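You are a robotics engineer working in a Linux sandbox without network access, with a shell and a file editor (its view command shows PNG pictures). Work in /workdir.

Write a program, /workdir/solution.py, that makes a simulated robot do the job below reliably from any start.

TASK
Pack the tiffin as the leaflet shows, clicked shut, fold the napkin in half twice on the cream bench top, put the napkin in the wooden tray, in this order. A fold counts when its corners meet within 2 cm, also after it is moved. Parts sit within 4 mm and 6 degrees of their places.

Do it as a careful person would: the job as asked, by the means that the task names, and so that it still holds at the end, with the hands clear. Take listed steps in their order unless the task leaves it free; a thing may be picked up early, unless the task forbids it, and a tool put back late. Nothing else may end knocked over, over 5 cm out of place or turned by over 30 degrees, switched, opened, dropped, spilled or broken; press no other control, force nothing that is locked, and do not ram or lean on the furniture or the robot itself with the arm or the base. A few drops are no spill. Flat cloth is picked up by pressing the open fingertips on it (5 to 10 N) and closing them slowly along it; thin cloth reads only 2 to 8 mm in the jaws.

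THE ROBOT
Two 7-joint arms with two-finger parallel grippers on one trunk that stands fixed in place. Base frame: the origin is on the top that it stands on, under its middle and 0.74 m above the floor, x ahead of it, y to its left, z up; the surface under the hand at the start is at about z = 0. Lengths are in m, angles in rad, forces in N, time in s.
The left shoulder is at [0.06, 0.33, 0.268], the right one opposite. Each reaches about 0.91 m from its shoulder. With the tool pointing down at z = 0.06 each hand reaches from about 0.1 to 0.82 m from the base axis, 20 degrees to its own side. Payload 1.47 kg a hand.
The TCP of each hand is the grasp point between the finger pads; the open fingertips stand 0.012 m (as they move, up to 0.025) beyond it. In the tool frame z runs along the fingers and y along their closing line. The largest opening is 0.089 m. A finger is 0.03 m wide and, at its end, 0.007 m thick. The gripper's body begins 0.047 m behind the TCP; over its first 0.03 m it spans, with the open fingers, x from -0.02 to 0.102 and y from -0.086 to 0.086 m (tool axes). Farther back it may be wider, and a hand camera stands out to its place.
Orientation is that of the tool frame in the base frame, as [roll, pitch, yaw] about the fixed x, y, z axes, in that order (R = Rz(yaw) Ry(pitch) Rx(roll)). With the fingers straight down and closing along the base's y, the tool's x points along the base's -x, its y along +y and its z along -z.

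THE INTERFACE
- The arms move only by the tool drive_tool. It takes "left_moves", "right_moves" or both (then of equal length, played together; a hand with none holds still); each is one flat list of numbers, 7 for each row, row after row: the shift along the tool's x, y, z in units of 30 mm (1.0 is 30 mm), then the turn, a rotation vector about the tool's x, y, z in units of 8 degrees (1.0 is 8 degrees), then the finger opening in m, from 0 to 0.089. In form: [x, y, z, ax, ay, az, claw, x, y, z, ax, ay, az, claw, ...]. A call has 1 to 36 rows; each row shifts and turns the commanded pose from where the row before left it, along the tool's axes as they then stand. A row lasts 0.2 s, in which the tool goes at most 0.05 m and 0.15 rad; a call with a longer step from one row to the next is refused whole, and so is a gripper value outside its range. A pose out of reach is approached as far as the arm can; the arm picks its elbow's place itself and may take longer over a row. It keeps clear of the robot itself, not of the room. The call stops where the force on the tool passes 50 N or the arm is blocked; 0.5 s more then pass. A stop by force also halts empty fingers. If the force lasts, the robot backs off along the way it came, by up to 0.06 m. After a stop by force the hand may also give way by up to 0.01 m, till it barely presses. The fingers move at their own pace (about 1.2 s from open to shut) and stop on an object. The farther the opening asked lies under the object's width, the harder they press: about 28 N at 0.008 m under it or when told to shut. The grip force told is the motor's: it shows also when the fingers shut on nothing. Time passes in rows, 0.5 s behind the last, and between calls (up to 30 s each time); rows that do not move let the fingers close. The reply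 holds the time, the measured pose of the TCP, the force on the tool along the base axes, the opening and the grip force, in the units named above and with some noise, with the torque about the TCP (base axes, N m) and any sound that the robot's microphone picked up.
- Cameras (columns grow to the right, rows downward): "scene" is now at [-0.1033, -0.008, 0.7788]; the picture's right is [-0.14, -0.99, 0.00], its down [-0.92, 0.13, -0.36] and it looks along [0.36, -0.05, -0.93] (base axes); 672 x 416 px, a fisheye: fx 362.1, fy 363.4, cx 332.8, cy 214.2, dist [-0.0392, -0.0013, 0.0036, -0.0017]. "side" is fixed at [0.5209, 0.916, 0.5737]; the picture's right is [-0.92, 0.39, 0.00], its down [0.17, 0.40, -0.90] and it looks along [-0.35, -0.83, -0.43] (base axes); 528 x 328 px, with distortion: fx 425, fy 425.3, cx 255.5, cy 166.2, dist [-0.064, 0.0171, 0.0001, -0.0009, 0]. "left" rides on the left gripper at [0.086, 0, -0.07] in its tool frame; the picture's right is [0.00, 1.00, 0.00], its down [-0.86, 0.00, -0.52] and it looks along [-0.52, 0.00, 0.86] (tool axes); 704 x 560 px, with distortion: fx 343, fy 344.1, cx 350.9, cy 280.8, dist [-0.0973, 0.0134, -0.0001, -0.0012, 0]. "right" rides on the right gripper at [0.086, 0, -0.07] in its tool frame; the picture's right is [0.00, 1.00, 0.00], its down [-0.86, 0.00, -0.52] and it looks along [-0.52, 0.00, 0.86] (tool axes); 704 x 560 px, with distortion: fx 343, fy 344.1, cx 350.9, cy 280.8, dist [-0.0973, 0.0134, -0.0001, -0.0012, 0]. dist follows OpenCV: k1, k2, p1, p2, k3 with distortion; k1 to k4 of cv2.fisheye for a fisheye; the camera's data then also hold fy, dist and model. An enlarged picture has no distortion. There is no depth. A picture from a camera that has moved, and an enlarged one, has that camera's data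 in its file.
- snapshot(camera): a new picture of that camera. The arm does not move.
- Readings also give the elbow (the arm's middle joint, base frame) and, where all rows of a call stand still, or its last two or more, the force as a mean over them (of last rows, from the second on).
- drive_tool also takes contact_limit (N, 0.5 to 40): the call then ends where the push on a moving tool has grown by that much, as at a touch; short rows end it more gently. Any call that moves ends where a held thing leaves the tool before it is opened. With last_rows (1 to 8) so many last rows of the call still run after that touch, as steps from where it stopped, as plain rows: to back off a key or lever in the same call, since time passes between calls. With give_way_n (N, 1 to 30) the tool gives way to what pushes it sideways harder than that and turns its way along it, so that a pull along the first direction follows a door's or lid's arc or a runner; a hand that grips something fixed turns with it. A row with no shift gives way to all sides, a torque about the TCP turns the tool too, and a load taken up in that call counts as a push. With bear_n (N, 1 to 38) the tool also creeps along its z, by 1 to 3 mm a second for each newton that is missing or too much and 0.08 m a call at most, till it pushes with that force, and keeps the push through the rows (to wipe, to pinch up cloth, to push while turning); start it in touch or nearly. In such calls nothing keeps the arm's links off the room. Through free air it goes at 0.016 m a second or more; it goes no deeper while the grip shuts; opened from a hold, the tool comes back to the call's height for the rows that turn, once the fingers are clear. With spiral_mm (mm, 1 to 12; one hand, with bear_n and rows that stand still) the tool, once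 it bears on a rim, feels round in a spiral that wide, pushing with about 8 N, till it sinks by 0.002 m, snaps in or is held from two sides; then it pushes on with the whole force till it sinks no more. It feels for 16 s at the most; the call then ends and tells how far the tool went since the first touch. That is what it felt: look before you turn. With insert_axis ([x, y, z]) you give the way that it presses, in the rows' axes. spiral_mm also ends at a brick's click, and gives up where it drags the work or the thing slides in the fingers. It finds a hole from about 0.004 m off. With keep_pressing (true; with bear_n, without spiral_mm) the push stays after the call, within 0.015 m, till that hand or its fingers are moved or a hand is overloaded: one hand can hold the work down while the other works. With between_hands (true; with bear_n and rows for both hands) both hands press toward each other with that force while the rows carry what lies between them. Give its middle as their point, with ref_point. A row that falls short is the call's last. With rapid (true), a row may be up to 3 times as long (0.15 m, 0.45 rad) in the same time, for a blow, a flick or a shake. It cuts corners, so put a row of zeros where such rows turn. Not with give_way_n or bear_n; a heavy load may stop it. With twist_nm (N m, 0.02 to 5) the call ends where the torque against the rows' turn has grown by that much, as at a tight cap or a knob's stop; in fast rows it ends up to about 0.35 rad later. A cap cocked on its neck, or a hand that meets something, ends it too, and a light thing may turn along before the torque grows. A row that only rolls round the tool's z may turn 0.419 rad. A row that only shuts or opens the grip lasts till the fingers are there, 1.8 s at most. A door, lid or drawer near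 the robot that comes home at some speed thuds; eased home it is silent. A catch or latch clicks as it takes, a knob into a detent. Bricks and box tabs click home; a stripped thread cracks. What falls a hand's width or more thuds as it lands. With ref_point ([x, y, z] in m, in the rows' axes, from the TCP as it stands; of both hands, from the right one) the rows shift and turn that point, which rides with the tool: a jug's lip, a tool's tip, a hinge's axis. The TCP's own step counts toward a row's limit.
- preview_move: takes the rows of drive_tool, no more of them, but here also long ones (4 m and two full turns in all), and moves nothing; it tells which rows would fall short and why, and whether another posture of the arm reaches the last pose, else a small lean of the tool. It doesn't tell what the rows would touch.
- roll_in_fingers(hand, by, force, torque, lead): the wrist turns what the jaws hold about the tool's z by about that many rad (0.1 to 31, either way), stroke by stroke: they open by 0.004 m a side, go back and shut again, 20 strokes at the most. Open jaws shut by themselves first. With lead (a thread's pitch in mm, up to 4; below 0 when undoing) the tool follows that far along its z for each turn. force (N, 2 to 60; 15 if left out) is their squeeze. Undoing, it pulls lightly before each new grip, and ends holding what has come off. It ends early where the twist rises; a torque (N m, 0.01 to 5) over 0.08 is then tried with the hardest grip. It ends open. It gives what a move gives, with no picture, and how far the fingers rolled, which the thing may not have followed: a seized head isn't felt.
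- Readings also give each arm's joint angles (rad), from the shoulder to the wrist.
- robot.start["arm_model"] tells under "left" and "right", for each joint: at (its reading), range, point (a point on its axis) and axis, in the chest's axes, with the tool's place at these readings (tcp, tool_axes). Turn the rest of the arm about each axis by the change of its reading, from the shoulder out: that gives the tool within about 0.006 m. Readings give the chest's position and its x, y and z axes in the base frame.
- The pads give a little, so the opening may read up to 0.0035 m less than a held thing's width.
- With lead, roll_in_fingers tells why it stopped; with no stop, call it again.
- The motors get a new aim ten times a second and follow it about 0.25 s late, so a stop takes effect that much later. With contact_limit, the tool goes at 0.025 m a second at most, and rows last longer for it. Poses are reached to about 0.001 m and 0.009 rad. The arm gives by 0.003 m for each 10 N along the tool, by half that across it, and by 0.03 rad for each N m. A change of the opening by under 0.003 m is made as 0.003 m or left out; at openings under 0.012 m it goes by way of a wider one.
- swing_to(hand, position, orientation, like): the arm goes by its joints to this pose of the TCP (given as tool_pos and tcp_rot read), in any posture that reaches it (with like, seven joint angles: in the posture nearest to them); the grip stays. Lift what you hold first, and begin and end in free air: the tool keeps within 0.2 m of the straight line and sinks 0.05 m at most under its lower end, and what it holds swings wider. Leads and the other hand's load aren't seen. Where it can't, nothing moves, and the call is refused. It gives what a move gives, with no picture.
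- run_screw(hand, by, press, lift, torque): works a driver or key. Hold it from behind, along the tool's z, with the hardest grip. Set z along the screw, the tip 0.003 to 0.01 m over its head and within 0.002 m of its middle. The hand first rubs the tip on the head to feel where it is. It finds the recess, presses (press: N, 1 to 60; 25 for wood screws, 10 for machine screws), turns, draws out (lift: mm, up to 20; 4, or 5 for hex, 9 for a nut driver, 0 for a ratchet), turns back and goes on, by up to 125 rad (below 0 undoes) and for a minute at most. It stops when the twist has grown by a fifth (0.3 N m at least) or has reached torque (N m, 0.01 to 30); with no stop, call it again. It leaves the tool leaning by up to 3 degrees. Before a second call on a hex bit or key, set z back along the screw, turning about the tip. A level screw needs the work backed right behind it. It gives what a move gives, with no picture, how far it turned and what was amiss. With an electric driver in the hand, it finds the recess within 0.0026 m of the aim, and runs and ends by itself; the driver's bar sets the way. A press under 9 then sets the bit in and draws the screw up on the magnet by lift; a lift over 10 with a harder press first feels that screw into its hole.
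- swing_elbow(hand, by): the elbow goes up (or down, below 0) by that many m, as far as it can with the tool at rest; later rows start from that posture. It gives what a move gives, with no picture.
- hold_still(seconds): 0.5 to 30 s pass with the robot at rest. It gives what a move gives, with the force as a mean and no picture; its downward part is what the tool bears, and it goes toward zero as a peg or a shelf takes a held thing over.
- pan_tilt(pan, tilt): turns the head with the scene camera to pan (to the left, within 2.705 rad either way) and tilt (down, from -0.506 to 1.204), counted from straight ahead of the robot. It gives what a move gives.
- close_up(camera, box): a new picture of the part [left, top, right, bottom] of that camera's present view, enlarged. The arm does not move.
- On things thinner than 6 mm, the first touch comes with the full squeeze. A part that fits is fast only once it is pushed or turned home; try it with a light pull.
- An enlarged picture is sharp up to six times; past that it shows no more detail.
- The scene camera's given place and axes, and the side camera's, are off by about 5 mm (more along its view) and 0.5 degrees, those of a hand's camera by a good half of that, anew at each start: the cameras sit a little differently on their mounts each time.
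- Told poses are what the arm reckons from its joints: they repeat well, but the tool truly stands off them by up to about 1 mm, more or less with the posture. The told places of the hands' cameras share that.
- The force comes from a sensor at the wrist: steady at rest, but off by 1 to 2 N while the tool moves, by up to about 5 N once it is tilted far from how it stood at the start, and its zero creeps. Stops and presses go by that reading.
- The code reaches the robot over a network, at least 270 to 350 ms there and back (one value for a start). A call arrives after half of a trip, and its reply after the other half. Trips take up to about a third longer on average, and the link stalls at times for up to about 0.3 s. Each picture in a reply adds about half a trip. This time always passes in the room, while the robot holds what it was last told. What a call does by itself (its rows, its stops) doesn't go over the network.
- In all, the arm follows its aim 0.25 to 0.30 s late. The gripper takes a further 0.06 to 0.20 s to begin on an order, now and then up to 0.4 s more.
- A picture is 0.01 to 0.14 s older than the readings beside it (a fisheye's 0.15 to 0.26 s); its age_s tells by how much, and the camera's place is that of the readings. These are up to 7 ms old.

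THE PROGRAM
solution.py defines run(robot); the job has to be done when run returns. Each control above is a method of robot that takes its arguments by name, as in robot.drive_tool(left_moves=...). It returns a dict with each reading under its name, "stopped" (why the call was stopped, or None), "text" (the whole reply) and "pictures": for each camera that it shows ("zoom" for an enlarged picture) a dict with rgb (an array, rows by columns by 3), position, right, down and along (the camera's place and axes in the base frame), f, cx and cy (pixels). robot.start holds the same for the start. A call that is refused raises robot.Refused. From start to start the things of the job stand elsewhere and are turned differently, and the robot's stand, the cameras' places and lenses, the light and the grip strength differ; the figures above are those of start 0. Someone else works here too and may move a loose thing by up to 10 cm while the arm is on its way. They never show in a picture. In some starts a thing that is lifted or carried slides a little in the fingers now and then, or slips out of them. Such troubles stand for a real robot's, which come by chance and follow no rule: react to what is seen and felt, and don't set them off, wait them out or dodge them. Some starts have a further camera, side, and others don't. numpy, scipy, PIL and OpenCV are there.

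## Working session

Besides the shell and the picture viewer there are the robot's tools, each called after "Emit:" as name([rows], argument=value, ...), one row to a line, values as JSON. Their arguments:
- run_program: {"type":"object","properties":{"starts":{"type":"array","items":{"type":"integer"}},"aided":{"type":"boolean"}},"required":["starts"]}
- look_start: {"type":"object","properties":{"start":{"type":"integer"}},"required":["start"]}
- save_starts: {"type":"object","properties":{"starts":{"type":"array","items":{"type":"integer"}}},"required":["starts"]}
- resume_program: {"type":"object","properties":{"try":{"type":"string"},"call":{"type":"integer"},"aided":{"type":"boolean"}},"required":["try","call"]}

Start 0 reads:
time_s: 0.0
left_tool_pos: [0.4481, 0.1164, 0.282]
left_tcp_rot: [-3.141, 0.0, -3.14]
left_force: [0.0, 0.0, 0.0]
left_torque: [0.0, 0.0, 0.0]
left_grip_width: 0.0889
left_grasp_force: 0.1
left_joint angles: [0.475, -0.119, 0.028, 2.014, 0.003, 1.244, -2.639]
left_elbow: [0.0749, 0.3211, 0.5649]
right_tool_pos: [0.3897, -0.2499, 0.277]
right_tcp_rot: [-3.14, 0.0, -3.14]
right_force: [0.0, 0.0, 0.0]
right_torque: [0.0, 0.0, 0.0]
right_grip_width: 0.0889
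right_grasp_force: 0.1
right_joint angles: [1.286, -0.744, -0.791, 2.318, -0.511, 1.421, -2.41]
right_elbow: [0.0479, -0.5049, 0.5089]
chest position: [-0.0002, -0.0003, 0.2681]
chest axes: [[1.0, 0.0004, 0.0], [-0.0004, 1.0, 0.0], [0.0, 0.0, 1.0]]
head pan, tilt: [-0.14, 1.201]
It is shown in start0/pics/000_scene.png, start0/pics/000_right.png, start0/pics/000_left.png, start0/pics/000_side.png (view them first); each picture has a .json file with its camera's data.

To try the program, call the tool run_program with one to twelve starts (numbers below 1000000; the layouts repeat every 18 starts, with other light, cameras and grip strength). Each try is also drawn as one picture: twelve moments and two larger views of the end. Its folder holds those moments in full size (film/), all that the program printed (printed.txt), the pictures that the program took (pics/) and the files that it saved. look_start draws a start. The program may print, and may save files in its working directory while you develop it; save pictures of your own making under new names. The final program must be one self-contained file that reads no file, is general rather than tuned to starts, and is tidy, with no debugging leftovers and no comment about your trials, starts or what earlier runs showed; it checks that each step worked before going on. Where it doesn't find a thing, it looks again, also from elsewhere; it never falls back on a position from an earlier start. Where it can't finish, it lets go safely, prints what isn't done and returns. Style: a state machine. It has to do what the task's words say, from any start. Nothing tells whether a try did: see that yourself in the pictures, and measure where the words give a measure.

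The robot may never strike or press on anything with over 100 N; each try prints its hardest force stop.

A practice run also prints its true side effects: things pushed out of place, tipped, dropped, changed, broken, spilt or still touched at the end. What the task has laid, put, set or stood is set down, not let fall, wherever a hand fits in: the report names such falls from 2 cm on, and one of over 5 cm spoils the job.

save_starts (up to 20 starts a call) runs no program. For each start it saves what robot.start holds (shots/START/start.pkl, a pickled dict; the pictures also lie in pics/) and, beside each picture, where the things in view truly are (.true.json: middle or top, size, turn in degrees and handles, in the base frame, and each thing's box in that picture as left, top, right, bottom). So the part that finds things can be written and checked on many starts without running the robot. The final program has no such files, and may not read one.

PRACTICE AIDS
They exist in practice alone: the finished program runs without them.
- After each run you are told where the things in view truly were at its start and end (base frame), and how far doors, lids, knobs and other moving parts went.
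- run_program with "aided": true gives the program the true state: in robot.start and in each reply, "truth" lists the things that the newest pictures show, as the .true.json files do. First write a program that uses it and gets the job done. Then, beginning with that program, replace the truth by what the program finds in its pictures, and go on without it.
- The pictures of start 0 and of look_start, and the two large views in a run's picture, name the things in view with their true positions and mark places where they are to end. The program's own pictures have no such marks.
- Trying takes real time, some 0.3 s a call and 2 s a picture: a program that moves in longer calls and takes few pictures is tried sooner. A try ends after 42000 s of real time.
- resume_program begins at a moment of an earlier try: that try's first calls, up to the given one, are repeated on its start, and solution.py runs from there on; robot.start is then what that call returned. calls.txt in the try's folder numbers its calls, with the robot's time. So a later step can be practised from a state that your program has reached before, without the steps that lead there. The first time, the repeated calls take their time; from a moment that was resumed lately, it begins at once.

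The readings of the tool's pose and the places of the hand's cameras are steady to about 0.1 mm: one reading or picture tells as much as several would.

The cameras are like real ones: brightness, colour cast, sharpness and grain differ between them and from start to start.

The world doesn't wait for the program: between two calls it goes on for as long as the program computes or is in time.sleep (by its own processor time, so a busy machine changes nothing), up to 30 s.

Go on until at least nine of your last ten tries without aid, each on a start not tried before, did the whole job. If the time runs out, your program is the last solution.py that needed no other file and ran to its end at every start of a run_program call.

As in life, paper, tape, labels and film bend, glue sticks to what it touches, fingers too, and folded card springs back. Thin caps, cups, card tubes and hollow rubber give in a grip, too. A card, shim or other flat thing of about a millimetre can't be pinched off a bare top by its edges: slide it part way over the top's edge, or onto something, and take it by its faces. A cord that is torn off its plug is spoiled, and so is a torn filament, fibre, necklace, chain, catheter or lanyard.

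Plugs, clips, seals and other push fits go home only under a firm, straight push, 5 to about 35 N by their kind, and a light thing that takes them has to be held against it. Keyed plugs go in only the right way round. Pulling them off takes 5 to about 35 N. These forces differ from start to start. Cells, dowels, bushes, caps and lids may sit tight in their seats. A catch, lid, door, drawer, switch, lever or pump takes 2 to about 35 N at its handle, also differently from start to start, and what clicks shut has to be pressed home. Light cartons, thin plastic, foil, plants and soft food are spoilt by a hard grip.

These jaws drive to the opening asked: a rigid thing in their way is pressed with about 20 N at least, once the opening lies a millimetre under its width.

```bash
cd /workdir; ls -laR . | head -50; cat start0/pics/*.json; nproc; free -g; python3 -c "import cv2, scipy, numpy; print(cv2.__version__, scipy.__version__, numpy.__version__)"
```

```text
.:
total 16
drwxr-xr-x  4 agent agent 4096 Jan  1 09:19 .
drwxr-xr-x 22 root  root  4096 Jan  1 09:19 ..
drwxr-xr-x  2 agent agent 4096 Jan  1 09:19 pics
drwxr-xr-x  3 agent agent 4096 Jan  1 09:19 start0

./pics:
total 8
drwxr-xr-x 2 agent agent 4096 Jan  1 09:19 .
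drwxr-xr-x 4 agent agent 4096 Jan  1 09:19 ..

./start0:
total 12
drwxr-xr-x 3 agent agent 4096 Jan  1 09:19 .
drwxr-xr-x 4 agent agent 4096 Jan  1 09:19 ..
drwxr-xr-x 2 agent agent 4096 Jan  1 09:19 pics

./start0/pics:
total 1776
drwxr-xr-x 2 agent agent   4096 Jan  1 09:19 .
drwxr-xr-x 3 agent agent   4096 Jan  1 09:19 ..
-rw-r--r-- 1 agent agent    274 Jan  1  1970 000_left.json
-rw-r--r-- 1 agent agent 576532 Jan  1  1970 000_left.png
-rw-r--r-- 1 agent agent    278 Jan  1  1970 000_right.json
-rw-r--r-- 1 agent agent 530469 Jan  1  1970 000_right.png
-rw-r--r-- 1 agent agent    277 Jan  1  1970 000_scene.json
-rw-r--r-- 1 agent agent 377698 Jan  1  1970 000_scene.png
-rw-r--r-- 1 agent agent    275 Jan  1  1970 000_side.json
-rw-r--r-- 1 agent agent 300395 Jan  1  1970 000_side.png
{"position": [0.3627, 0.1159, 0.3514], "right": [-0.0028, 1.0, -0.0015], "down": [0.8553, 0.0032, 0.518], "along": [0.518, 0.0001, -0.8554], "f": 343.0, "cx": 350.9, "cy": 280.8, "fy": 344.1, "dist": [-0.0973, 0.0134, -0.0001, -0.0012, 0], "model": "radial", "age_s": 0.035}{"position": [0.3033, -0.2492, 0.3467], "right": [-0.0023, 1.0, -0.0027], "down": [0.8554, 0.0033, 0.5181], "along": [0.5181, -0.0012, -0.8554], "f": 343.0, "cx": 350.9, "cy": 280.8, "fy": 344.1, "dist": [-0.0973, 0.0134, -0.0001, -0.0012, 0], "model": "radial", "age_s": 0.032}{"position": [-0.1033, -0.008, 0.7788], "right": [-0.1382, -0.9904, 0.0], "down": [-0.9231, 0.1288, -0.3624], "along": [0.3589, -0.0501, -0.932], "f": 362.1, "cx": 332.8, "cy": 214.2, "fy": 363.4, "dist": [-0.0392, -0.0013, 0.0036, -0.0017], "model": "fisheye", "age_s": 0.215}{"position": [0.5209, 0.916, 0.5737], "right": [-0.9219, 0.3873, 0.0], "down": [0.1676, 0.3989, -0.9015], "along": [-0.3492, -0.8312, -0.4327], "f": 425.0, "cx": 255.5, "cy":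 166.2, "fy": 425.3, "dist": [-0.064, 0.0171, 0.0001, -0.0009, 0], "model": "radial", "age_s": 0.032}2
               total        used        free      shared  buff/cache   available
Mem:               3           0           3           0           0           3
Swap:              0           0           0
4.12.0 1.16.1 2.3.5
```

View /workdir/start0/pics/000_scene.png

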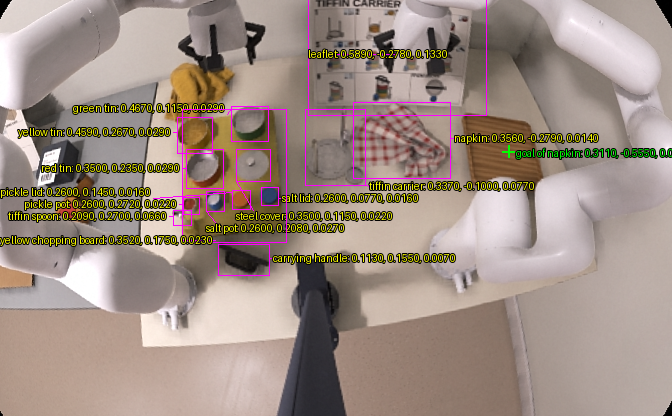

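View /workdir/start0/pics/000_right.png

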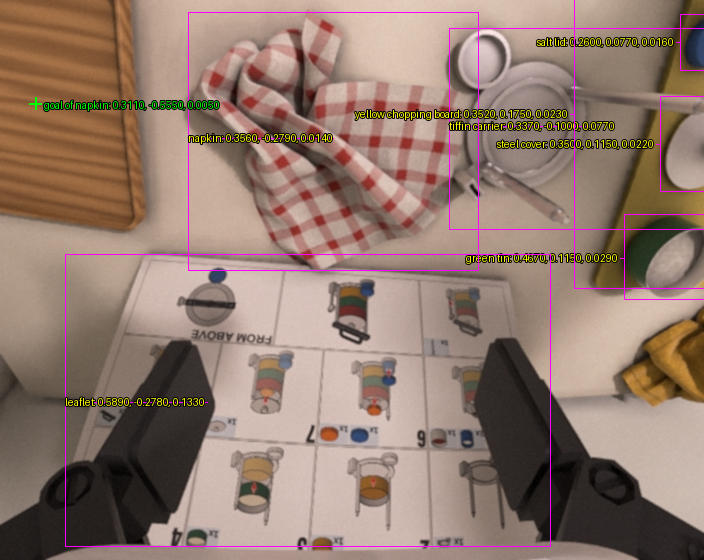

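View /workdir/start0/pics/000_left.png

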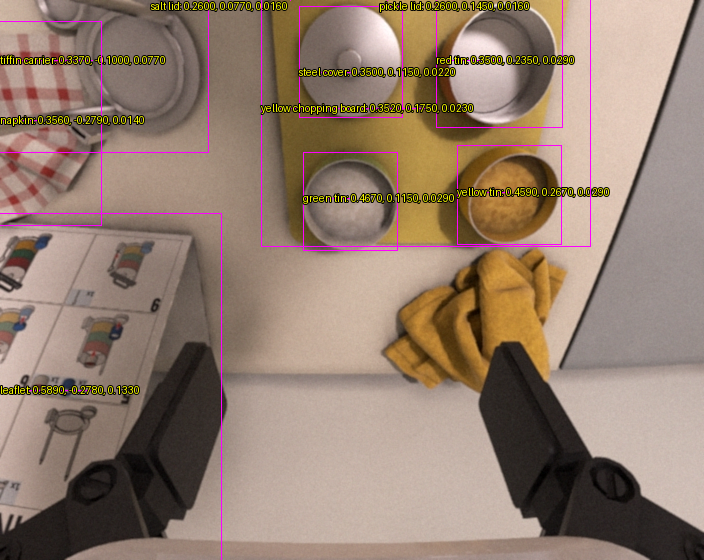

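View /workdir/start0/pics/000_side.png

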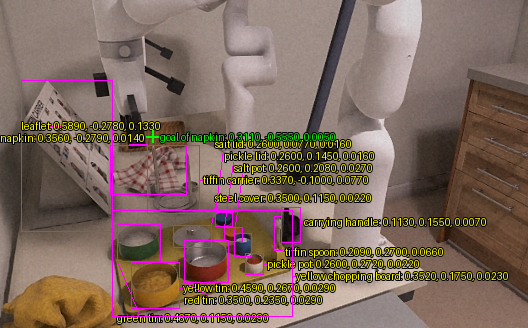

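Emit:
save_starts(starts=[0,1,2,3,4,5,6,7,8,9,10,11,12,13,14,15,16,17])

```text
shots/0: start.pkl, pics/000_scene.true.json, pics/000_right.true.json, pics/000_left.true.json, pics/000_side.true.json
shots/1: start.pkl, pics/000_scene.true.json, pics/000_right.true.json, pics/000_left.true.json, pics/000_side.true.json
shots/2: start.pkl, pics/000_scene.true.json, pics/000_right.true.json, pics/000_left.true.json, pics/000_side.true.json
shots/3: start.pkl, pics/000_scene.true.json, pics/000_right.true.json, pics/000_left.true.json, pics/000_side.true.json
shots/4: start.pkl, pics/000_scene.true.json, pics/000_right.true.json, pics/000_left.true.json, pics/000_side.true.json
shots/5: start.pkl, pics/000_scene.true.json, pics/000_right.true.json, pics/000_left.true.json, pics/000_side.true.json
shots/6: start.pkl, pics/000_scene.true.json, pics/000_right.true.json, pics/000_left.true.json, pics/000_side.true.json
shots/7: start.pkl, pics/000_scene.true.json, pics/000_right.true.json, pics/000_left.true.json, pics/000_side.true.json
shots/8: start.pkl, pics/000_scene.true.json, pics/000_right.true.json, pics/000_left.true.json, pics/000_side.true.json
shots/9: start.pkl, pics/000_scene.true.json, pics/000_right.true.json, pics/000_left.true.json, pics/000_side.true.json
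shots/10: start.pkl, pics/000_scene.true.json, pics/000_right.true.json, pics/000_left.true.json, pics/000_side.true.json
shots/11: start.pkl, pics/000_scene.true.json, pics/000_right.true.json, pics/000_left.true.json, pics/000_side.true.json
shots/12: start.pkl, pics/000_scene.true.json, pics/000_right.true.json, pics/000_left.true.json, pics/000_side.true.json
shots/13: start.pkl, pics/000_scene.true.json, pics/000_right.true.json, pics/000_left.true.json, pics/000_side.true.json
shots/14: start.pkl, pics/000_scene.true.json, pics/000_right.true.json, pics/000_left.true.json, pics/000_side.true.json
shots/15: start.pkl, pics/000_scene.true.json, pics/000_right.true.json, pics/000_left.true.json, pics/000_side.true.json
shots/16: start.pkl, pics/000_scene.true.json, pics/000_right.true.json, pics/000_left.true.json, pics/000_side.true.json
shots/17: start.pkl, pics/000_scene.true.json, pics/000_right.true.json, pics/000_left.true.json, pics/000_side.true.json
```

```bash
cd /workdir; ls shots/0 shots/0/pics; cat shots/0/pics/000_scene.true.json; echo; python3 -c "
import pickle
d=pickle.load(open('shots/0/start.pkl','rb'))
for k,v in d.items():
    if k=='pictures':
        for c,p in v.items(): print(c,{a:(b if a!='rgb' else b.shape) for a,b in p.items()})
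    else: print(k,v)
"
```

```text
shots/0:
pics
start.pkl

shots/0/pics:
000_left.json
000_left.png
000_left.true.json
000_right.json
000_right.png
000_right.true.json
000_scene.json
000_scene.png
000_scene.true.json
000_side.json
000_side.png
000_side.true.json
{"time_s": 0.0, "things": [{"name": "tiffin carrier", "centre": [0.337, -0.1, 0.077], "size": [0.138, 0.16, 0.153], "yaw": -47.0, "tilt": 0, "foot_top_z": [0.0, 0.153], "box": [305, 109, 365, 185]}, {"name": "yellow tin", "centre": [0.459, 0.267, 0.029], "size": [0.087, 0.087, 0.04], "yaw": -85.0, "tilt": 0, "foot_top_z": [0.009, 0.049], "box": [177, 117, 212, 153]}, {"name": "green tin", "centre": [0.467, 0.115, 0.029], "size": [0.087, 0.087, 0.04], "yaw": -90.0, "tilt": 0, "foot_top_z": [0.009, 0.049], "box": [231, 106, 268, 141]}, {"name": "red tin", "centre": [0.35, 0.235, 0.029], "size": [0.087, 0.087, 0.04], "yaw": -90.0, "tilt": 0, "foot_top_z": [0.009, 0.049], "box": [186, 149, 223, 188]}, {"name": "pickle pot", "centre": [0.26, 0.272, 0.022], "size": [0.036, 0.036, 0.025], "yaw": -90.0, "tilt": 0, "foot_top_z": [0.009, 0.034], "box": [183, 197, 199, 214]}, {"name": "steel cover", "centre": [0.35, 0.115, 0.022], "size": [0.086, 0.086, 0.026], "yaw": -90.0, "tilt": 0, "foot_top_z": [0.009, 0.035], "box": [236, 149, 270, 181]}, {"name": "tiffin spoon", "centre": [0.209, 0.27, 0.066], "size": [0.027, 0.01, 0.107], "yaw": -90.0, "tilt": 2, "foot_top_z": [0.013, 0.12], "box": [173, 210, 191, 225]}, {"name": "salt pot", "centre": [0.26, 0.208, 0.027], "size": [0.036, 0.036, 0.036], "yaw": -90.0, "tilt": 0, "foot_top_z": [0.009, 0.045], "box": [206, 191, 224, 211]}, {"name": "pickle lid", "centre": [0.26, 0.145, 0.016], "size": [0.042, 0.042, 0.013], "yaw": 90.0, "tilt": 0, "foot_top_z": [0.009, 0.022], "box":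 [232, 190, 250, 209]}, {"name": "carrying handle", "centre": [0.113, 0.155, 0.007], "size": [0.122, 0.018, 0.043], "yaw": -118.0, "tilt": 99, "foot_top_z": [-0.005, 0.02], "box": [218, 244, 269, 275]}, {"name": "salt lid", "centre": [0.26, 0.077, 0.016], "size": [0.042, 0.042, 0.013], "yaw": 90.0, "tilt": 0, "foot_top_z": [0.009, 0.022], "box": [261, 187, 278, 205]}, {"name": "napkin", "centre": [0.356, -0.279, 0.014], "corners": [[0.316, -0.133, 0.001], [0.316, -0.388, 0.006], [0.498, -0.3, 0.0], [0.415, -0.148, 0.003]], "top_z": 0.049, "own_corners": [[0.338, -0.331, 0.001], [0.257, -0.278, 0.03], [0.316, -0.133, 0.001], [0.498, -0.3, 0.0]], "lies_open": 0.4, "box": [353, 102, 450, 178]}, {"name": "cream bench top", "top": [0.332, -0.175, 0.0], "size": [1.18, 0.78], "yaw": 90.0}, {"name": "napkin tray", "top": [0.311, -0.555, 0.005], "size": [0.216, 0.216], "yaw": -101.0}, {"name": "leaflet", "centre": [0.589, -0.278, 0.133], "size": [0.42, 0.193, 0.265], "yaw": -95.0, "tilt": 0, "foot_top_z": [0.0, 0.266], "box": [308, -4, 486, 115]}, {"name": "yellow chopping board", "centre": [0.352, 0.175, 0.023], "size": [0.25, 0.34, 0.045], "yaw": -90.0, "tilt": 0, "foot_top_z": [0.0, 0.045], "box": [182, 109, 286, 242]}]}
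stopped None
text time_s: 0.0
left_tool_pos: [0.4481, 0.1164, 0.282]
left_tcp_rot: [-3.141, 0.0, -3.14]
left_force: [0.0, 0.0, 0.0]
left_torque: [0.0, 0.0, 0.0]
left_grip_width: 0.0889
left_grasp_force: 0.1
left_joint angles: [0.475, -0.119, 0.028, 2.014, 0.003, 1.244, -2.639]
left_elbow: [0.0749, 0.3211, 0.5649]
right_tool_pos: [0.3897, -0.2499, 0.277]
right_tcp_rot: [-3.14, 0.0, -3.14]
right_force: [0.0, 0.0, 0.0]
right_torque: [0.0, 0.0, 0.0]
right_grip_width: 0.0889
right_grasp_force: 0.1
right_joint angles: [1.286, -0.744, -0.791, 2.318, -0.511, 1.421, -2.41]
right_elbow: [0.0479, -0.5049, 0.5089]
chest position: [-0.0002, -0.0003, 0.2681]
chest axes: [[1.0, 0.0004, 0.0], [-0.0004, 1.0, 0.0], [0.0, 0.0, 1.0]]
head pan, tilt: [-0.14, 1.201]
time_s 0.0
left_tool_pos [0.4481, 0.1164, 0.282]
left_tcp_rot [-3.141, 0.0, -3.14]
left_force [0.0, 0.0, 0.0]
left_torque [0.0, 0.0, 0.0]
left_grip_width 0.0889
left_grasp_force 0.1
left_joint angles [0.475, -0.119, 0.028, 2.014, 0.003, 1.244, -2.639]
left_elbow [0.0749, 0.3211, 0.5649]
right_tool_pos [0.3897, -0.2499, 0.277]
right_tcp_rot [-3.14, 0.0, -3.14]
right_force [0.0, 0.0, 0.0]
right_torque [0.0, 0.0, 0.0]
right_grip_width 0.0889
right_grasp_force 0.1
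right_joint angles [1.286, -0.744, -0.791, 2.318, -0.511, 1.421, -2.41]
right_elbow [0.0479, -0.5049, 0.5089]
chest position [-0.0002, -0.0003, 0.2681]
chest axes [[1.0, 0.0004, 0.0], [-0.0004, 1.0, 0.0], [0.0, 0.0, 1.0]]
head pan, tilt [-0.14, 1.201]
scene {'position': array([-0.1033, -0.008 ,  0.7788]), 'right': array([-0.1382, -0.9904,  0.    ]), 'down': array([-0.9231,  0.1288, -0.3624]), 'along': array([ 0.3589, -0.0501, -0.932 ]), 'f': 362.1, 'cx': 332.8, 'cy': 214.2, 'fy': 363.4, 'dist': array([-0.0392, -0.0013,  0.0036, -0.0017]), 'model': 'fisheye', 'age_s': 0.215, 'rgb': (416, 672, 3)}
right {'position': array([ 0.3033, -0.2492,  0.3467]), 'right': array([-0.0023,  1.    , -0.0027]), 'down': array([0.8554, 0.0033, 0.5181]), 'along': array([ 0.5181, -0.0012, -0.8554]), 'f': 343.0, 'cx': 350.9, 'cy': 280.8, 'fy': 344.1, 'dist': array([-0.0973,  0.0134, -0.0001, -0.0012,  0.    ]), 'model': 'radial', 'age_s': 0.032, 'rgb': (560, 704, 3)}
left {'position': array([0.3627, 0.1159, 0.3514]), 'right': array([-0.0028,  1.    , -0.0015]), 'down': array([0.8553, 0.0032, 0.518 ]), 'along': array([ 5.180e-01,  1.000e-04, -8.554e-01]), 'f': 343.0, 'cx': 350.9, 'cy': 280.8, 'fy': 344.1, 'dist': array([-0.0973,  0.0134, -0.0001, -0.0012,  0.    ]), 'model': 'radial', 'age_s': 0.035, 'rgb': (560, 704, 3)}
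side {'position': array([0.5209, 0.916 , 0.5737]), 'right': array([-0.9219,  0.3873,  0.    ]), 'down': array([ 0.1676,  0.3989, -0.9015]), 'along': array([-0.3492, -0.8312, -0.4327]), 'f': 425.0, 'cx': 255.5, 'cy': 166.2, 'fy': 425.3, 'dist': array([-0.064 ,  0.0171,  0.0001, -0.0009,  0.    ]), 'model': 'radial', 'age_s': 0.032, 'rgb': (328, 528, 3)}
arm_model {'left': {'at': [0.47438, -0.11816, 0.02775, 2.01481, 0.00332, 1.24407, -2.63964], 'range': [[-3.05433, 3.05433], [-2.02458, 2.05949], [-3.05433, 3.05433], [-0.05236, 3.15905], [-3.05433, 3.05433], [-1.65806, 3.10669], [-3.05433, 3.05433]], 'point': [[0.06, 0.33, 0.0], [0.06, 0.33, 0.0], [0.0293, 0.3458, 0.291], [0.075, 0.3207, 0.2972], [0.3812, 0.1527, 0.2609], [0.3812, 0.1527, 0.2609], [0.448, 0.1162, 0.164]], 'axis': [[0.0, 0.0, -1.0], [0.4568, 0.8896, 0.0], [0.1048, -0.0538, -0.993], [0.4812, 0.8766, 0.0033], [-0.831, 0.4549, 0.3203], [0.4802, 0.8771, 0.0002], [-0.0007, 0.0002, 1.0]], 'slides': [False, False, False, False, False, False, False], 'tcp': [0.4481, 0.1162, 0.0142], 'tool_axes': [[-1.0, -0.001, -0.0007], [-0.001, 1.0, -0.0002], [0.0007, -0.0002, -1.0]]}, 'right': {'at': [1.28701, -0.74438, -0.79151, 2.31815, -0.51103, 1.42, -2.411], 'range': [[-3.05433, 3.05433], [-2.02458, 2.05949], [-3.05433, 3.05433], [-0.05236, 3.15905], [-3.05433, 3.05433], [-1.65806, 3.10669], [-3.05433, 3.05433]], 'point': [[0.06, -0.33, 0.0], [0.06, -0.33, 0.0], [0.0044, -0.5206, 0.2155], [0.0479, -0.505, 0.2405], [0.3328, -0.3003, 0.2558], [0.3328, -0.3003, 0.2558], [0.3894, -0.2497, 0.1588]], 'axis': [[0.0, 0.0, 1.0], [-0.96, 0.2801, 0.0], [-0.1897, -0.6504, 0.7355], [-0.5281, 0.6991, 0.482], [0.7361, 0.6599, -0.1507], [-0.6677, 0.7444, -0.0017], [0.0009, -0.0015, -1.0]], 'slides': [False, False, False, False, False, False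, False], 'tcp': [0.3896, -0.2499, 0.009], 'tool_axes': [[-1.0, -0.0005, -0.0009], [-0.0005, 1.0, -0.0015], [0.0009, -0.0015, -1.0]]}}
```

```bash
cd /workdir; python3 -c "
import json,glob,pickle
import numpy as np
for s in range(18):
    th={}
    for f in glob.glob(f'shots/{s}/pics/*.true.json'):
        for t in json.load(open(f))['things']: th[t['name']]=t
    d=pickle.load(open(f'shots/{s}/start.pkl','rb'))
    print('== start',s,list(d['pictures']),d['left_tool_pos'],d['right_tool_pos'],d['head pan, tilt'],d['pictures']['scene']['position'])
    for n in sorted(th):
        t=th[n]
        if n=='napkin': print('  ',n,t['centre'],t['own_corners'],t['top_z'],t['lies_open'])
        else: print('  ',n,t.get('centre',t.get('top')),t['size'],t.get('yaw'),t.get('tilt'),t.get('foot_top_z'))
" > /tmp/all.txt; head -110 /tmp/all.txt
```

```text
== start 0 ['scene', 'right', 'left', 'side'] [0.4481, 0.1164, 0.282] [0.3897, -0.2499, 0.277] [-0.14, 1.201] [-0.1033 -0.008   0.7788]
   carrying handle [0.113, 0.155, 0.007] [0.122, 0.018, 0.043] -118.0 99 [-0.005, 0.02]
   cream bench top [0.332, -0.175, 0.0] [1.18, 0.78] 90.0 None None
   green tin [0.467, 0.115, 0.029] [0.087, 0.087, 0.04] -90.0 0 [0.009, 0.049]
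   leaflet [0.589, -0.278, 0.133] [0.42, 0.193, 0.265] -95.0 0 [0.0, 0.266]
   napkin [0.356, -0.279, 0.014] [[0.338, -0.331, 0.001], [0.257, -0.278, 0.03], [0.316, -0.133, 0.001], [0.498, -0.3, 0.0]] 0.049 0.4
   napkin tray [0.311, -0.555, 0.005] [0.216, 0.216] -101.0 None None
   pickle lid [0.26, 0.145, 0.016] [0.042, 0.042, 0.013] 90.0 0 [0.009, 0.022]
   pickle pot [0.26, 0.272, 0.022] [0.036, 0.036, 0.025] -90.0 0 [0.009, 0.034]
   red tin [0.35, 0.235, 0.029] [0.087, 0.087, 0.04] -90.0 0 [0.009, 0.049]
   salt lid [0.26, 0.077, 0.016] [0.042, 0.042, 0.013] 90.0 0 [0.009, 0.022]
   salt pot [0.26, 0.208, 0.027] [0.036, 0.036, 0.036] -90.0 0 [0.009, 0.045]
   steel cover [0.35, 0.115, 0.022] [0.086, 0.086, 0.026] -90.0 0 [0.009, 0.035]
   tiffin carrier [0.337, -0.1, 0.077] [0.138, 0.16, 0.153] -47.0 0 [0.0, 0.153]
   tiffin spoon [0.209, 0.27, 0.066] [0.027, 0.01, 0.107] -90.0 2 [0.013, 0.12]
   yellow chopping board [0.352, 0.175, 0.023] [0.25, 0.34, 0.045] -90.0 0 [0.0, 0.045]
   yellow tin [0.459, 0.267, 0.029] [0.087, 0.087, 0.04] -85.0 0 [0.009, 0.049]
== start 1 ['scene', 'right', 'left', 'side'] [0.4549, 0.248, 0.2878] [0.4466, -0.1215, 0.2813] [0.084, 1.201] [-0.103   0.0048  0.7788]
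   carrying handle [0.156, 0.197, 0.014] [0.122, 0.018, 0.043] 128.0 93 [-0.002, 0.03]
   cream bench top [0.332, -0.075, 0.0] [1.18, 0.78] 90.0 None None
   green tin [0.457, 0.207, 0.029] [0.087, 0.087, 0.04] -92.0 0 [0.009, 0.049]
   leaflet [0.603, -0.175, 0.133] [0.42, 0.193, 0.265] -87.0 0 [0.0, 0.265]
   napkin [0.356, -0.18, 0.014] [[0.338, -0.231, 0.001], [0.256, -0.178, 0.03], [0.315, -0.033, 0.001], [0.505, -0.216, 0.003]] 0.049 0.41
   napkin tray [0.317, -0.454, 0.005] [0.216, 0.216] -84.0 None None
   pickle lid [0.251, 0.245, 0.016] [0.042, 0.042, 0.013] 88.0 0 [0.009, 0.022]
   pickle pot [0.257, 0.372, 0.022] [0.036, 0.036, 0.025] -92.0 0 [0.009, 0.034]
   red tin [0.345, 0.332, 0.029] [0.087, 0.087, 0.04] -92.0 0 [0.009, 0.049]
   salt lid [0.249, 0.177, 0.016] [0.042, 0.042, 0.013] 88.0 0 [0.009, 0.022]
   salt pot [0.254, 0.308, 0.027] [0.036, 0.036, 0.036] -92.0 0 [0.009, 0.045]
   steel cover [0.336, 0.185, 0.022] [0.086, 0.086, 0.026] 90.0 0 [0.009, 0.035]
   tiffin carrier [0.271, 0.029, 0.077] [0.138, 0.16, 0.153] -91.0 0 [0.0, 0.153]
   tiffin spoon [0.206, 0.372, 0.066] [0.027, 0.01, 0.107] -92.0 2 [0.013, 0.12]
   yellow chopping board [0.345, 0.272, 0.023] [0.25, 0.34, 0.045] -92.0 0 [0.0, 0.045]
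   yellow tin [0.462, 0.327, 0.029] [0.087, 0.087, 0.04] -92.0 0 [0.009, 0.049]
== start 2 ['scene', 'right', 'left', 'side'] [0.0689, 0.7305, 0.3349] [0.3859, 0.063, 0.3603] [0.356, 1.086] [-0.0983  0.0229  0.7859]
   carrying handle [0.17, 0.498, 0.015] [0.122, 0.018, 0.043] 160.0 97 [-0.004, 0.034]
   cream bench top [0.332, 0.125, 0.0] [1.18, 0.78] 90.0 None None
   green tin [0.467, 0.415, 0.029] [0.087, 0.087, 0.04] -90.0 0 [0.009, 0.049]
   leaflet [0.598, 0.008, 0.133] [0.42, 0.193, 0.265] -87.0 0 [0.0, 0.265]
   napkin [0.355, 0.018, 0.015] [[0.338, -0.031, 0.001], [0.257, 0.022, 0.03], [0.317, 0.166, 0.009], [0.483, -0.006, 0.001]] 0.049 0.41
   napkin tray [0.319, -0.227, 0.005] [0.216, 0.216] -88.0 None None
   pickle lid [0.26, 0.445, 0.016] [0.042, 0.042, 0.013] 90.0 0 [0.009, 0.022]
   pickle pot [0.26, 0.572, 0.022] [0.036, 0.036, 0.025] -90.0 0 [0.009, 0.034]
   red tape gun [0.241, 0.939, 0.029] [0.307, 0.125, 0.058] 10.0 0 [0.0, 0.058]
   red tin [0.35, 0.535, 0.029] [0.087, 0.087, 0.04] -90.0 0 [0.009, 0.049]
   salt lid [0.26, 0.377, 0.016] [0.042, 0.042, 0.013] 90.0 0 [0.009, 0.022]
   salt pot [0.26, 0.508, 0.027] [0.036, 0.036, 0.036] -90.0 0 [0.009, 0.045]
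   steel cover [0.35, 0.415, 0.022] [0.086, 0.086, 0.026] -90.0 0 [0.009, 0.035]
   tiffin carrier [0.328, 0.181, 0.077] [0.138, 0.16, 0.153] -31.0 0 [0.0, 0.153]
   tiffin spoon [0.209, 0.57, 0.066] [0.027, 0.01, 0.107] -90.0 2 [0.013, 0.12]
   yellow tin [0.467, 0.535, 0.029] [0.087, 0.087, 0.04] -90.0 0 [0.009, 0.049]
== start 3 ['scene', 'right', 'left', 'side'] [0.068, 0.7307, 0.2658] [0.3903, 0.0356, 0.2987] [0.185, 0.937] [-0.0858  0.0139  0.7964]
   carrying handle [0.138, 0.514, 0.007] [0.122, 0.018, 0.043] -94.0 99 [-0.005, 0.02]
   cream bench top [0.332, 0.125, 0.0] [1.18, 0.78] 90.0 None None
   green tin [0.467, 0.415, 0.029] [0.087, 0.087, 0.04] -90.0 0 [0.009, 0.049]
   leaflet [0.591, 0.012, 0.133] [0.42, 0.193, 0.265] -92.0 0 [0.0, 0.266]
   napkin [0.355, 0.02, 0.015] [[0.338, -0.031, 0.001], [0.256, 0.022, 0.03], [0.313, 0.161, 0.019], [0.499, -0.002, 0.0]] 0.049 0.39
   napkin tray [0.329, -0.225, 0.005] [0.216, 0.216] -90.0 None None
   pickle lid [0.26, 0.445, 0.016] [0.042, 0.042, 0.013] 90.0 0 [0.009, 0.022]
   pickle pot [0.26, 0.572, 0.022] [0.036, 0.036, 0.025] -90.0 0 [0.009, 0.034]
   red tape gun [0.241, 0.939, 0.029] [0.307, 0.125, 0.058] 10.0 0 [0.0, 0.058]
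   red tin [0.35, 0.535, 0.029] [0.087, 0.087, 0.04] -90.0 0 [0.009, 0.049]
   salt lid [0.26, 0.377, 0.016] [0.042, 0.042, 0.013] 90.0 0 [0.009, 0.022]
   salt pot [0.26, 0.508, 0.027] [0.036, 0.036, 0.036] -90.0 0 [0.009, 0.045]
   steel cover [0.35, 0.415, 0.022] [0.086, 0.086, 0.026] -90.0 0 [0.009, 0.035]
   tiffin carrier [0.334, 0.198, 0.077] [0.138, 0.16, 0.153] -71.0 0 [0.0, 0.153]
   tiffin spoon [0.209, 0.57, 0.066] [0.027, 0.01, 0.107] -90.0 2 [0.013, 0.12]
   yellow tin [0.467, 0.535, 0.029] [0.087, 0.087, 0.04] -90.0 0 [0.009, 0.049]
== start 4 ['scene', 'right', 'left', 'side'] [0.3817, 0.2617, 0.3502] [0.384, -0.0774, 0.306] [-0.323, 1.086] [-0.0976 -0.0208  0.7859]
   carrying handle [0.113, 0.197, 0.007] [0.122, 0.018, 0.043] -28.0 99 [-0.005, 0.02]
   cream bench top [0.332, -0.075, 0.0] [1.18, 0.78] 90.0 None None
   green tin [0.467, 0.215, 0.029] [0.087, 0.087, 0.04] -90.0 0 [0.009, 0.049]
   leaflet [0.592, -0.15, 0.133] [0.42, 0.193, 0.265] -95.0 0 [0.0, 0.266]
   napkin [0.356, -0.179, 0.015] [[0.338, -0.231, 0.001], [0.256, -0.178, 0.03], [0.315, -0.034, 0.006], [0.496, -0.2, 0.0]] 0.049 0.4
   napkin tray [0.312, -0.454, 0.005] [0.216, 0.216] -92.0 None None
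   pickle lid [0.26, 0.245, 0.016] [0.042, 0.042, 0.013] 90.0 0 [0.009, 0.022]
   pickle pot [0.26, 0.372, 0.022] [0.036, 0.036, 0.025] -90.0 0 [0.009, 0.034]
   red tin [0.35, 0.335, 0.029] [0.087, 0.087, 0.04] -90.0 0 [0.009, 0.049]
   salt lid [0.26, 0.177, 0.016] [0.042, 0.042, 0.013] 90.0 0 [0.009, 0.022]
   salt pot [0.26, 0.308, 0.027] [0.036, 0.036, 0.036] -90.0 0 [0.009, 0.045]
   steel cover [0.35, 0.215, 0.022] [0.086, 0.086, 0.026] -90.0 0 [0.009, 0.035]
   tiffin carrier [0.328, 0.012, 0.077] [0.138, 0.16, 0.153] 55.0 0 [0.0, 0.153]
   tiffin spoon [0.209, 0.37, 0.066] [0.027, 0.01, 0.107] -90.0 2 [0.013, 0.12]
   yellow chopping board [0.352, 0.275, 0.023] [0.25, 0.34, 0.045] -90.0 0 [0.0, 0.045]
   yellow tin [0.467, 0.335, 0.029] [0.087, 0.087, 0.04] -90.0 0 [0.009, 0.049]
== start 5 ['scene', 'right', 'left', 'side'] [0.0681, 0.7305, 0.2979] [0.454, 0.0912, 0.2556] [0.384, 1.124] [-0.1017  0.0236  0.7835]
   carrying handle [0.153, 0.507, 0.014] [0.122, 0.018, 0.043] 143.0 96 [-0.003, 0.031]
   cream bench top [0.332, 0.125, 0.0] [1.18, 0.78] 90.0 None None
   green tin [0.451, 0.395, 0.029] [0.087, 0.087, 0.04] -94.0 0 [0.009, 0.049]
   leaflet [0.615, 0.078, 0.133] [0.42, 0.193, 0.265] -91.0 0 [0.0, 0.265]
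   napkin [0.356, 0.021, 0.014] [[0.338, -0.031, 0.001], [0.256, 0.022, 0.03], [0.314, 0.165, 0.01], [0.506, -0.016, 0.003]] 0.049 0.42
   napkin tray [0.326, -0.224, 0.005] [0.216, 0.216] -88.0 None None
   pickle lid [0.246, 0.44, 0.016] [0.042, 0.042, 0.013] 86.0 0 [0.009, 0.022]
   pickle pot [0.255, 0.566, 0.022] [0.036, 0.036, 0.025] -94.0 0 [0.009, 0.034]
   red tape gun [0.241, 0.939, 0.029] [0.307, 0.125, 0.058] 10.0 0 [0.0, 0.058]
   red tin [0.343, 0.523, 0.029] [0.087, 0.087, 0.04] -94.0 0 [0.009, 0.049]
   salt lid [0.242, 0.372, 0.016] [0.042, 0.042, 0.013] 86.0 0 [0.009, 0.022]
   salt pot [0.251, 0.502, 0.027] [0.036, 0.036, 0.036] -94.0 0 [0.009, 0.045]
   steel cover [0.334, 0.403, 0.022] [0.086, 0.086, 0.026] -94.0 0 [0.009, 0.035]
   tiffin carrier [0.271, 0.188, 0.077] [0.138, 0.16, 0.153] -104.0 0 [0.0, 0.153]
   tiffin spoon [0.204, 0.568, 0.066] [0.027, 0.01, 0.107] -94.0 2 [0.013, 0.12]
   yellow tin [0.459, 0.515, 0.029] [0.087, 0.087, 0.04] -94.0 0 [0.009, 0.049]
== start 6 ['scene', 'right', 'left', 'side'] [0.381, 0.0932, 0.2905] [0.3683, -0.2802, 0.3583] [-0.206, 1.185] [-0.1028 -0.0119  0.7798]
   carrying handle [0.146, 0.168, 0.007] [0.122, 0.018, 0.043] 102.0 99 [-0.005, 0.02]
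   cream bench top [0.332, -0.175, 0.0] [1.18, 0.78] 90.0 None None
   green tin [0.458, 0.113, 0.029] [0.087, 0.087, 0.04] -90.0 0 [0.009, 0.049]
   leaflet [0.577, -0.263, 0.133] [0.42, 0.193, 0.265] -92.0 0 [0.0, 0.265]
   napkin [0.355, -0.281, 0.014] [[0.338, -0.331, 0.001], [0.257, -0.277, 0.03], [0.315, -0.147, 0.022], [0.478, -0.305, 0.001]] 0.049 0.39
   napkin tray [0.26, -0.611, 0.005] [0.216, 0.216] -93.0 None None
   pickle lid [0.252, 0.144, 0.016] [0.042, 0.042, 0.013] 90.0 0 [0.009, 0.022]
```

```bash
cd /workdir; mkdir -p v; python3 -c "
import cv2,numpy as np
ims=[cv2.imread(f'shots/{s}/pics/000_scene.png') for s in range(18)]
print([i.shape for i in ims])
for k in range(3):
    sub=[cv2.resize(i,(672,416)) for i in ims[6*k:6*k+6]]
    cv2.imwrite(f'v/scenes{k}.png',np.vstack([np.hstack(sub[2*r:2*r+2]) for r in range(3)]))
"
```

```text
[(416, 672, 3), (416, 672, 3), (416, 672, 3), (416, 672, 3), (416, 672, 3), (416, 672, 3), (416, 672, 3), (416, 672, 3), (416, 672, 3), (416, 672, 3), (416, 672, 3), (416, 672, 3), (416, 672, 3), (416, 672, 3), (416, 672, 3), (416, 672, 3), (416, 672, 3), (416, 672, 3)]
```

```bash
cd /workdir; python3 -c "
import json,glob,pickle
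import numpy as np
for s in range(18):
    th={}
    for f in glob.glob(f'shots/{s}/pics/*.true.json'):
        for t in json.load(open(f))['things']: th[t['name']]=t
    d=pickle.load(open(f'shots/{s}/start.pkl','rb'))
    g=lambda n:(th[n].get('centre',th[n].get('top'))[:2],th[n].get('yaw')) if n in th else None
    print(s,len(d['pictures']),'bench',g('cream bench top')[0],'car',g('tiffin carrier'),'hdl',g('carrying handle'),th.get('carrying handle',{}).get('tilt'),'red',g('red tin'),'tray',g('napkin tray'),'leaf',g('leaflet'),'nap',g('napkin')[0], [n for n in th if n not in ('carrying handle','cream bench top','green tin','leaflet','napkin','napkin tray','pickle lid','pickle pot','red tin','salt lid','salt pot','steel cover','tiffin carrier','tiffin spoon','yellow chopping board','yellow tin')])
"; grep "napkin \[" /tmp/all.txt
```

```text
0 4 bench [0.332, -0.175] car ([0.337, -0.1], -47.0) hdl ([0.113, 0.155], -118.0) 99 red ([0.35, 0.235], -90.0) tray ([0.311, -0.555], -101.0) leaf ([0.589, -0.278], -95.0) nap [0.356, -0.279] []
1 4 bench [0.332, -0.075] car ([0.271, 0.029], -91.0) hdl ([0.156, 0.197], 128.0) 93 red ([0.345, 0.332], -92.0) tray ([0.317, -0.454], -84.0) leaf ([0.603, -0.175], -87.0) nap [0.356, -0.18] []
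2 4 bench [0.332, 0.125] car ([0.328, 0.181], -31.0) hdl ([0.17, 0.498], 160.0) 97 red ([0.35, 0.535], -90.0) tray ([0.319, -0.227], -88.0) leaf ([0.598, 0.008], -87.0) nap [0.355, 0.018] ['red tape gun']
3 4 bench [0.332, 0.125] car ([0.334, 0.198], -71.0) hdl ([0.138, 0.514], -94.0) 99 red ([0.35, 0.535], -90.0) tray ([0.329, -0.225], -90.0) leaf ([0.591, 0.012], -92.0) nap [0.355, 0.02] ['red tape gun']
4 4 bench [0.332, -0.075] car ([0.328, 0.012], 55.0) hdl ([0.113, 0.197], -28.0) 99 red ([0.35, 0.335], -90.0) tray ([0.312, -0.454], -92.0) leaf ([0.592, -0.15], -95.0) nap [0.356, -0.179] []
5 4 bench [0.332, 0.125] car ([0.271, 0.188], -104.0) hdl ([0.153, 0.507], 143.0) 96 red ([0.343, 0.523], -94.0) tray ([0.326, -0.224], -88.0) leaf ([0.615, 0.078], -91.0) nap [0.356, 0.021] ['red tape gun']
6 4 bench [0.332, -0.175] car ([0.325, -0.078], 115.0) hdl ([0.146, 0.168], 102.0) 99 red ([0.342, 0.266], 176.0) tray ([0.26, -0.611], -93.0) leaf ([0.577, -0.263], -92.0) nap [0.355, -0.281] []
7 4 bench [0.332, 0.125] car ([0.37, 0.217], 174.0) hdl ([0.105, 0.463], -61.0) 99 red ([0.35, 0.535], -90.0) tray ([0.332, -0.26], -90.0) leaf ([0.598, 0.063], -93.0) nap [0.356, 0.02] ['red tape gun']
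8 4 bench [0.332, 0.125] car ([0.311, 0.247], 177.0) hdl ([0.112, 0.441], -34.0) 99 red ([0.337, 0.558], -2.0) tray ([0.315, -0.224], -90.0) leaf ([0.579, 0.043], -85.0) nap [0.355, 0.021] ['red tape gun']
9 4 bench [0.332, 0.125] car ([0.364, 0.214], -26.0) hdl ([0.094, 0.494], -125.0) 99 red ([0.341, 0.537], 170.0) tray ([0.308, -0.254], -102.0) leaf ([0.586, 0.005], -89.0) nap [0.355, 0.021] ['red tape gun']
10 4 bench [0.332, -0.075] car ([0.357, 0.013], -10.0) hdl ([0.129, 0.197], 31.0) 99 red ([0.348, 0.334], -89.0) tray ([0.308, -0.428], -84.0) leaf ([0.599, -0.186], -89.0) nap [0.356, -0.18] []
11 4 bench [0.332, -0.075] car ([0.324, 0.013], -7.0) hdl ([0.147, 0.217], 21.0) 99 red ([0.35, 0.335], -90.0) tray ([0.307, -0.456], -82.0) leaf ([0.602, -0.094], -87.0) nap [0.357, -0.18] []
12 4 bench [0.332, -0.075] car ([0.382, 0.0], 0.0) hdl ([0.142, 0.204], -7.0) 107 red ([0.35, 0.335], -90.0) tray ([0.326, -0.447], -89.0) leaf ([0.593, -0.118], -84.0) nap [0.356, -0.179] []
13 4 bench [0.332, 0.125] car ([0.367, 0.217], 0.0) hdl ([0.14, 0.552], 66.0) 99 red ([0.35, 0.535], -90.0) tray ([0.316, -0.258], -91.0) leaf ([0.601, 0.049], -88.0) nap [0.355, 0.021] ['red tape gun']
14 4 bench [0.332, 0.125] car ([0.315, 0.199], -96.0) hdl ([0.108, 0.533], -109.0) 99 red ([0.35, 0.535], -90.0) tray ([0.308, -0.24], -87.0) leaf ([0.591, 0.025], -87.0) nap [0.356, 0.02] ['red tape gun']
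15 4 bench [0.332, 0.125] car ([0.364, 0.229], 69.0) hdl ([0.141, 0.475], 103.0) 99 red ([0.35, 0.535], -90.0) tray ([0.313, -0.199], -80.0) leaf ([0.58, 0.026], -91.0) nap [0.356, 0.02] ['red tape gun']
16 4 bench [0.332, 0.125] car ([0.352, 0.184], -24.0) hdl ([0.158, 0.536], 72.0) 83 red ([0.35, 0.535], -90.0) tray ([0.32, -0.253], -92.0) leaf ([0.578, 0.036], -92.0) nap [0.355, 0.02] ['red tape gun']
17 4 bench [0.282, 0.175] car ([0.309, 0.25], -102.0) hdl ([0.098, 0.454], -44.0) 107 red ([0.307, 0.613], 103.0) tray ([0.264, -0.183], -85.0) leaf ([0.555, 0.062], -91.0) nap [0.306, 0.07] ['wooden tray']
   napkin [0.356, -0.279, 0.014] [[0.338, -0.331, 0.001], [0.257, -0.278, 0.03], [0.316, -0.133, 0.001], [0.498, -0.3, 0.0]] 0.049 0.4
   napkin [0.356, -0.18, 0.014] [[0.338, -0.231, 0.001], [0.256, -0.178, 0.03], [0.315, -0.033, 0.001], [0.505, -0.216, 0.003]] 0.049 0.41
   napkin [0.355, 0.018, 0.015] [[0.338, -0.031, 0.001], [0.257, 0.022, 0.03], [0.317, 0.166, 0.009], [0.483, -0.006, 0.001]] 0.049 0.41
   napkin [0.355, 0.02, 0.015] [[0.338, -0.031, 0.001], [0.256, 0.022, 0.03], [0.313, 0.161, 0.019], [0.499, -0.002, 0.0]] 0.049 0.39
   napkin [0.356, -0.179, 0.015] [[0.338, -0.231, 0.001], [0.256, -0.178, 0.03], [0.315, -0.034, 0.006], [0.496, -0.2, 0.0]] 0.049 0.4
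   napkin [0.356, 0.021, 0.014] [[0.338, -0.031, 0.001], [0.256, 0.022, 0.03], [0.314, 0.165, 0.01], [0.506, -0.016, 0.003]] 0.049 0.42
   napkin [0.355, -0.281, 0.014] [[0.338, -0.331, 0.001], [0.257, -0.277, 0.03], [0.315, -0.147, 0.022], [0.478, -0.305, 0.001]] 0.049 0.39
   napkin [0.356, 0.02, 0.014] [[0.338, -0.031, 0.001], [0.256, 0.022, 0.03], [0.316, 0.167, 0.002], [0.502, -0.007, 0.0]] 0.049 0.41
   napkin [0.355, 0.021, 0.014] [[0.338, -0.031, 0.001], [0.256, 0.022, 0.03], [0.315, 0.167, 0.001], [0.493, 0.004, 0.0]] 0.049 0.4
   napkin [0.355, 0.021, 0.014] [[0.338, -0.031, 0.001], [0.256, 0.022, 0.03], [0.311, 0.161, 0.015], [0.498, 0.0, 0.0]] 0.049 0.4
   napkin [0.356, -0.18, 0.014] [[0.338, -0.231, 0.001], [0.256, -0.178, 0.03], [0.312, -0.038, 0.012], [0.507, -0.213, 0.0]] 0.049 0.41
   napkin [0.357, -0.18, 0.014] [[0.338, -0.231, 0.001], [0.256, -0.178, 0.03], [0.318, -0.038, 0.02], [0.507, -0.217, 0.003]] 0.05 0.42
   napkin [0.356, -0.179, 0.014] [[0.338, -0.231, 0.001], [0.256, -0.178, 0.03], [0.315, -0.035, 0.001], [0.507, -0.215, 0.002]] 0.05 0.41
   napkin [0.355, 0.021, 0.014] [[0.338, -0.031, 0.001], [0.256, 0.022, 0.03], [0.316, 0.165, 0.001], [0.506, -0.015, 0.002]] 0.049 0.41
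   napkin [0.356, 0.02, 0.015] [[0.337, -0.03, 0.001], [0.256, 0.022, 0.029], [0.32, 0.128, 0.048], [0.499, 0.001, 0.0]] 0.049 0.39
   napkin [0.356, 0.02, 0.014] [[0.338, -0.031, 0.001], [0.256, 0.02, 0.026], [0.322, 0.168, 0.001], [0.48, -0.002, 0.001]] 0.05 0.4
   napkin [0.355, 0.02, 0.015] [[0.338, -0.032, 0.001], [0.256, 0.022, 0.03], [0.313, 0.16, 0.013], [0.473, 0.014, 0.001]] 0.049 0.39
   napkin [0.306, 0.07, 0.015] [[0.288, 0.019, 0.001], [0.206, 0.072, 0.03], [0.262, 0.203, 0.031], [0.458, 0.036, 0.003]] 0.049 0.39
```

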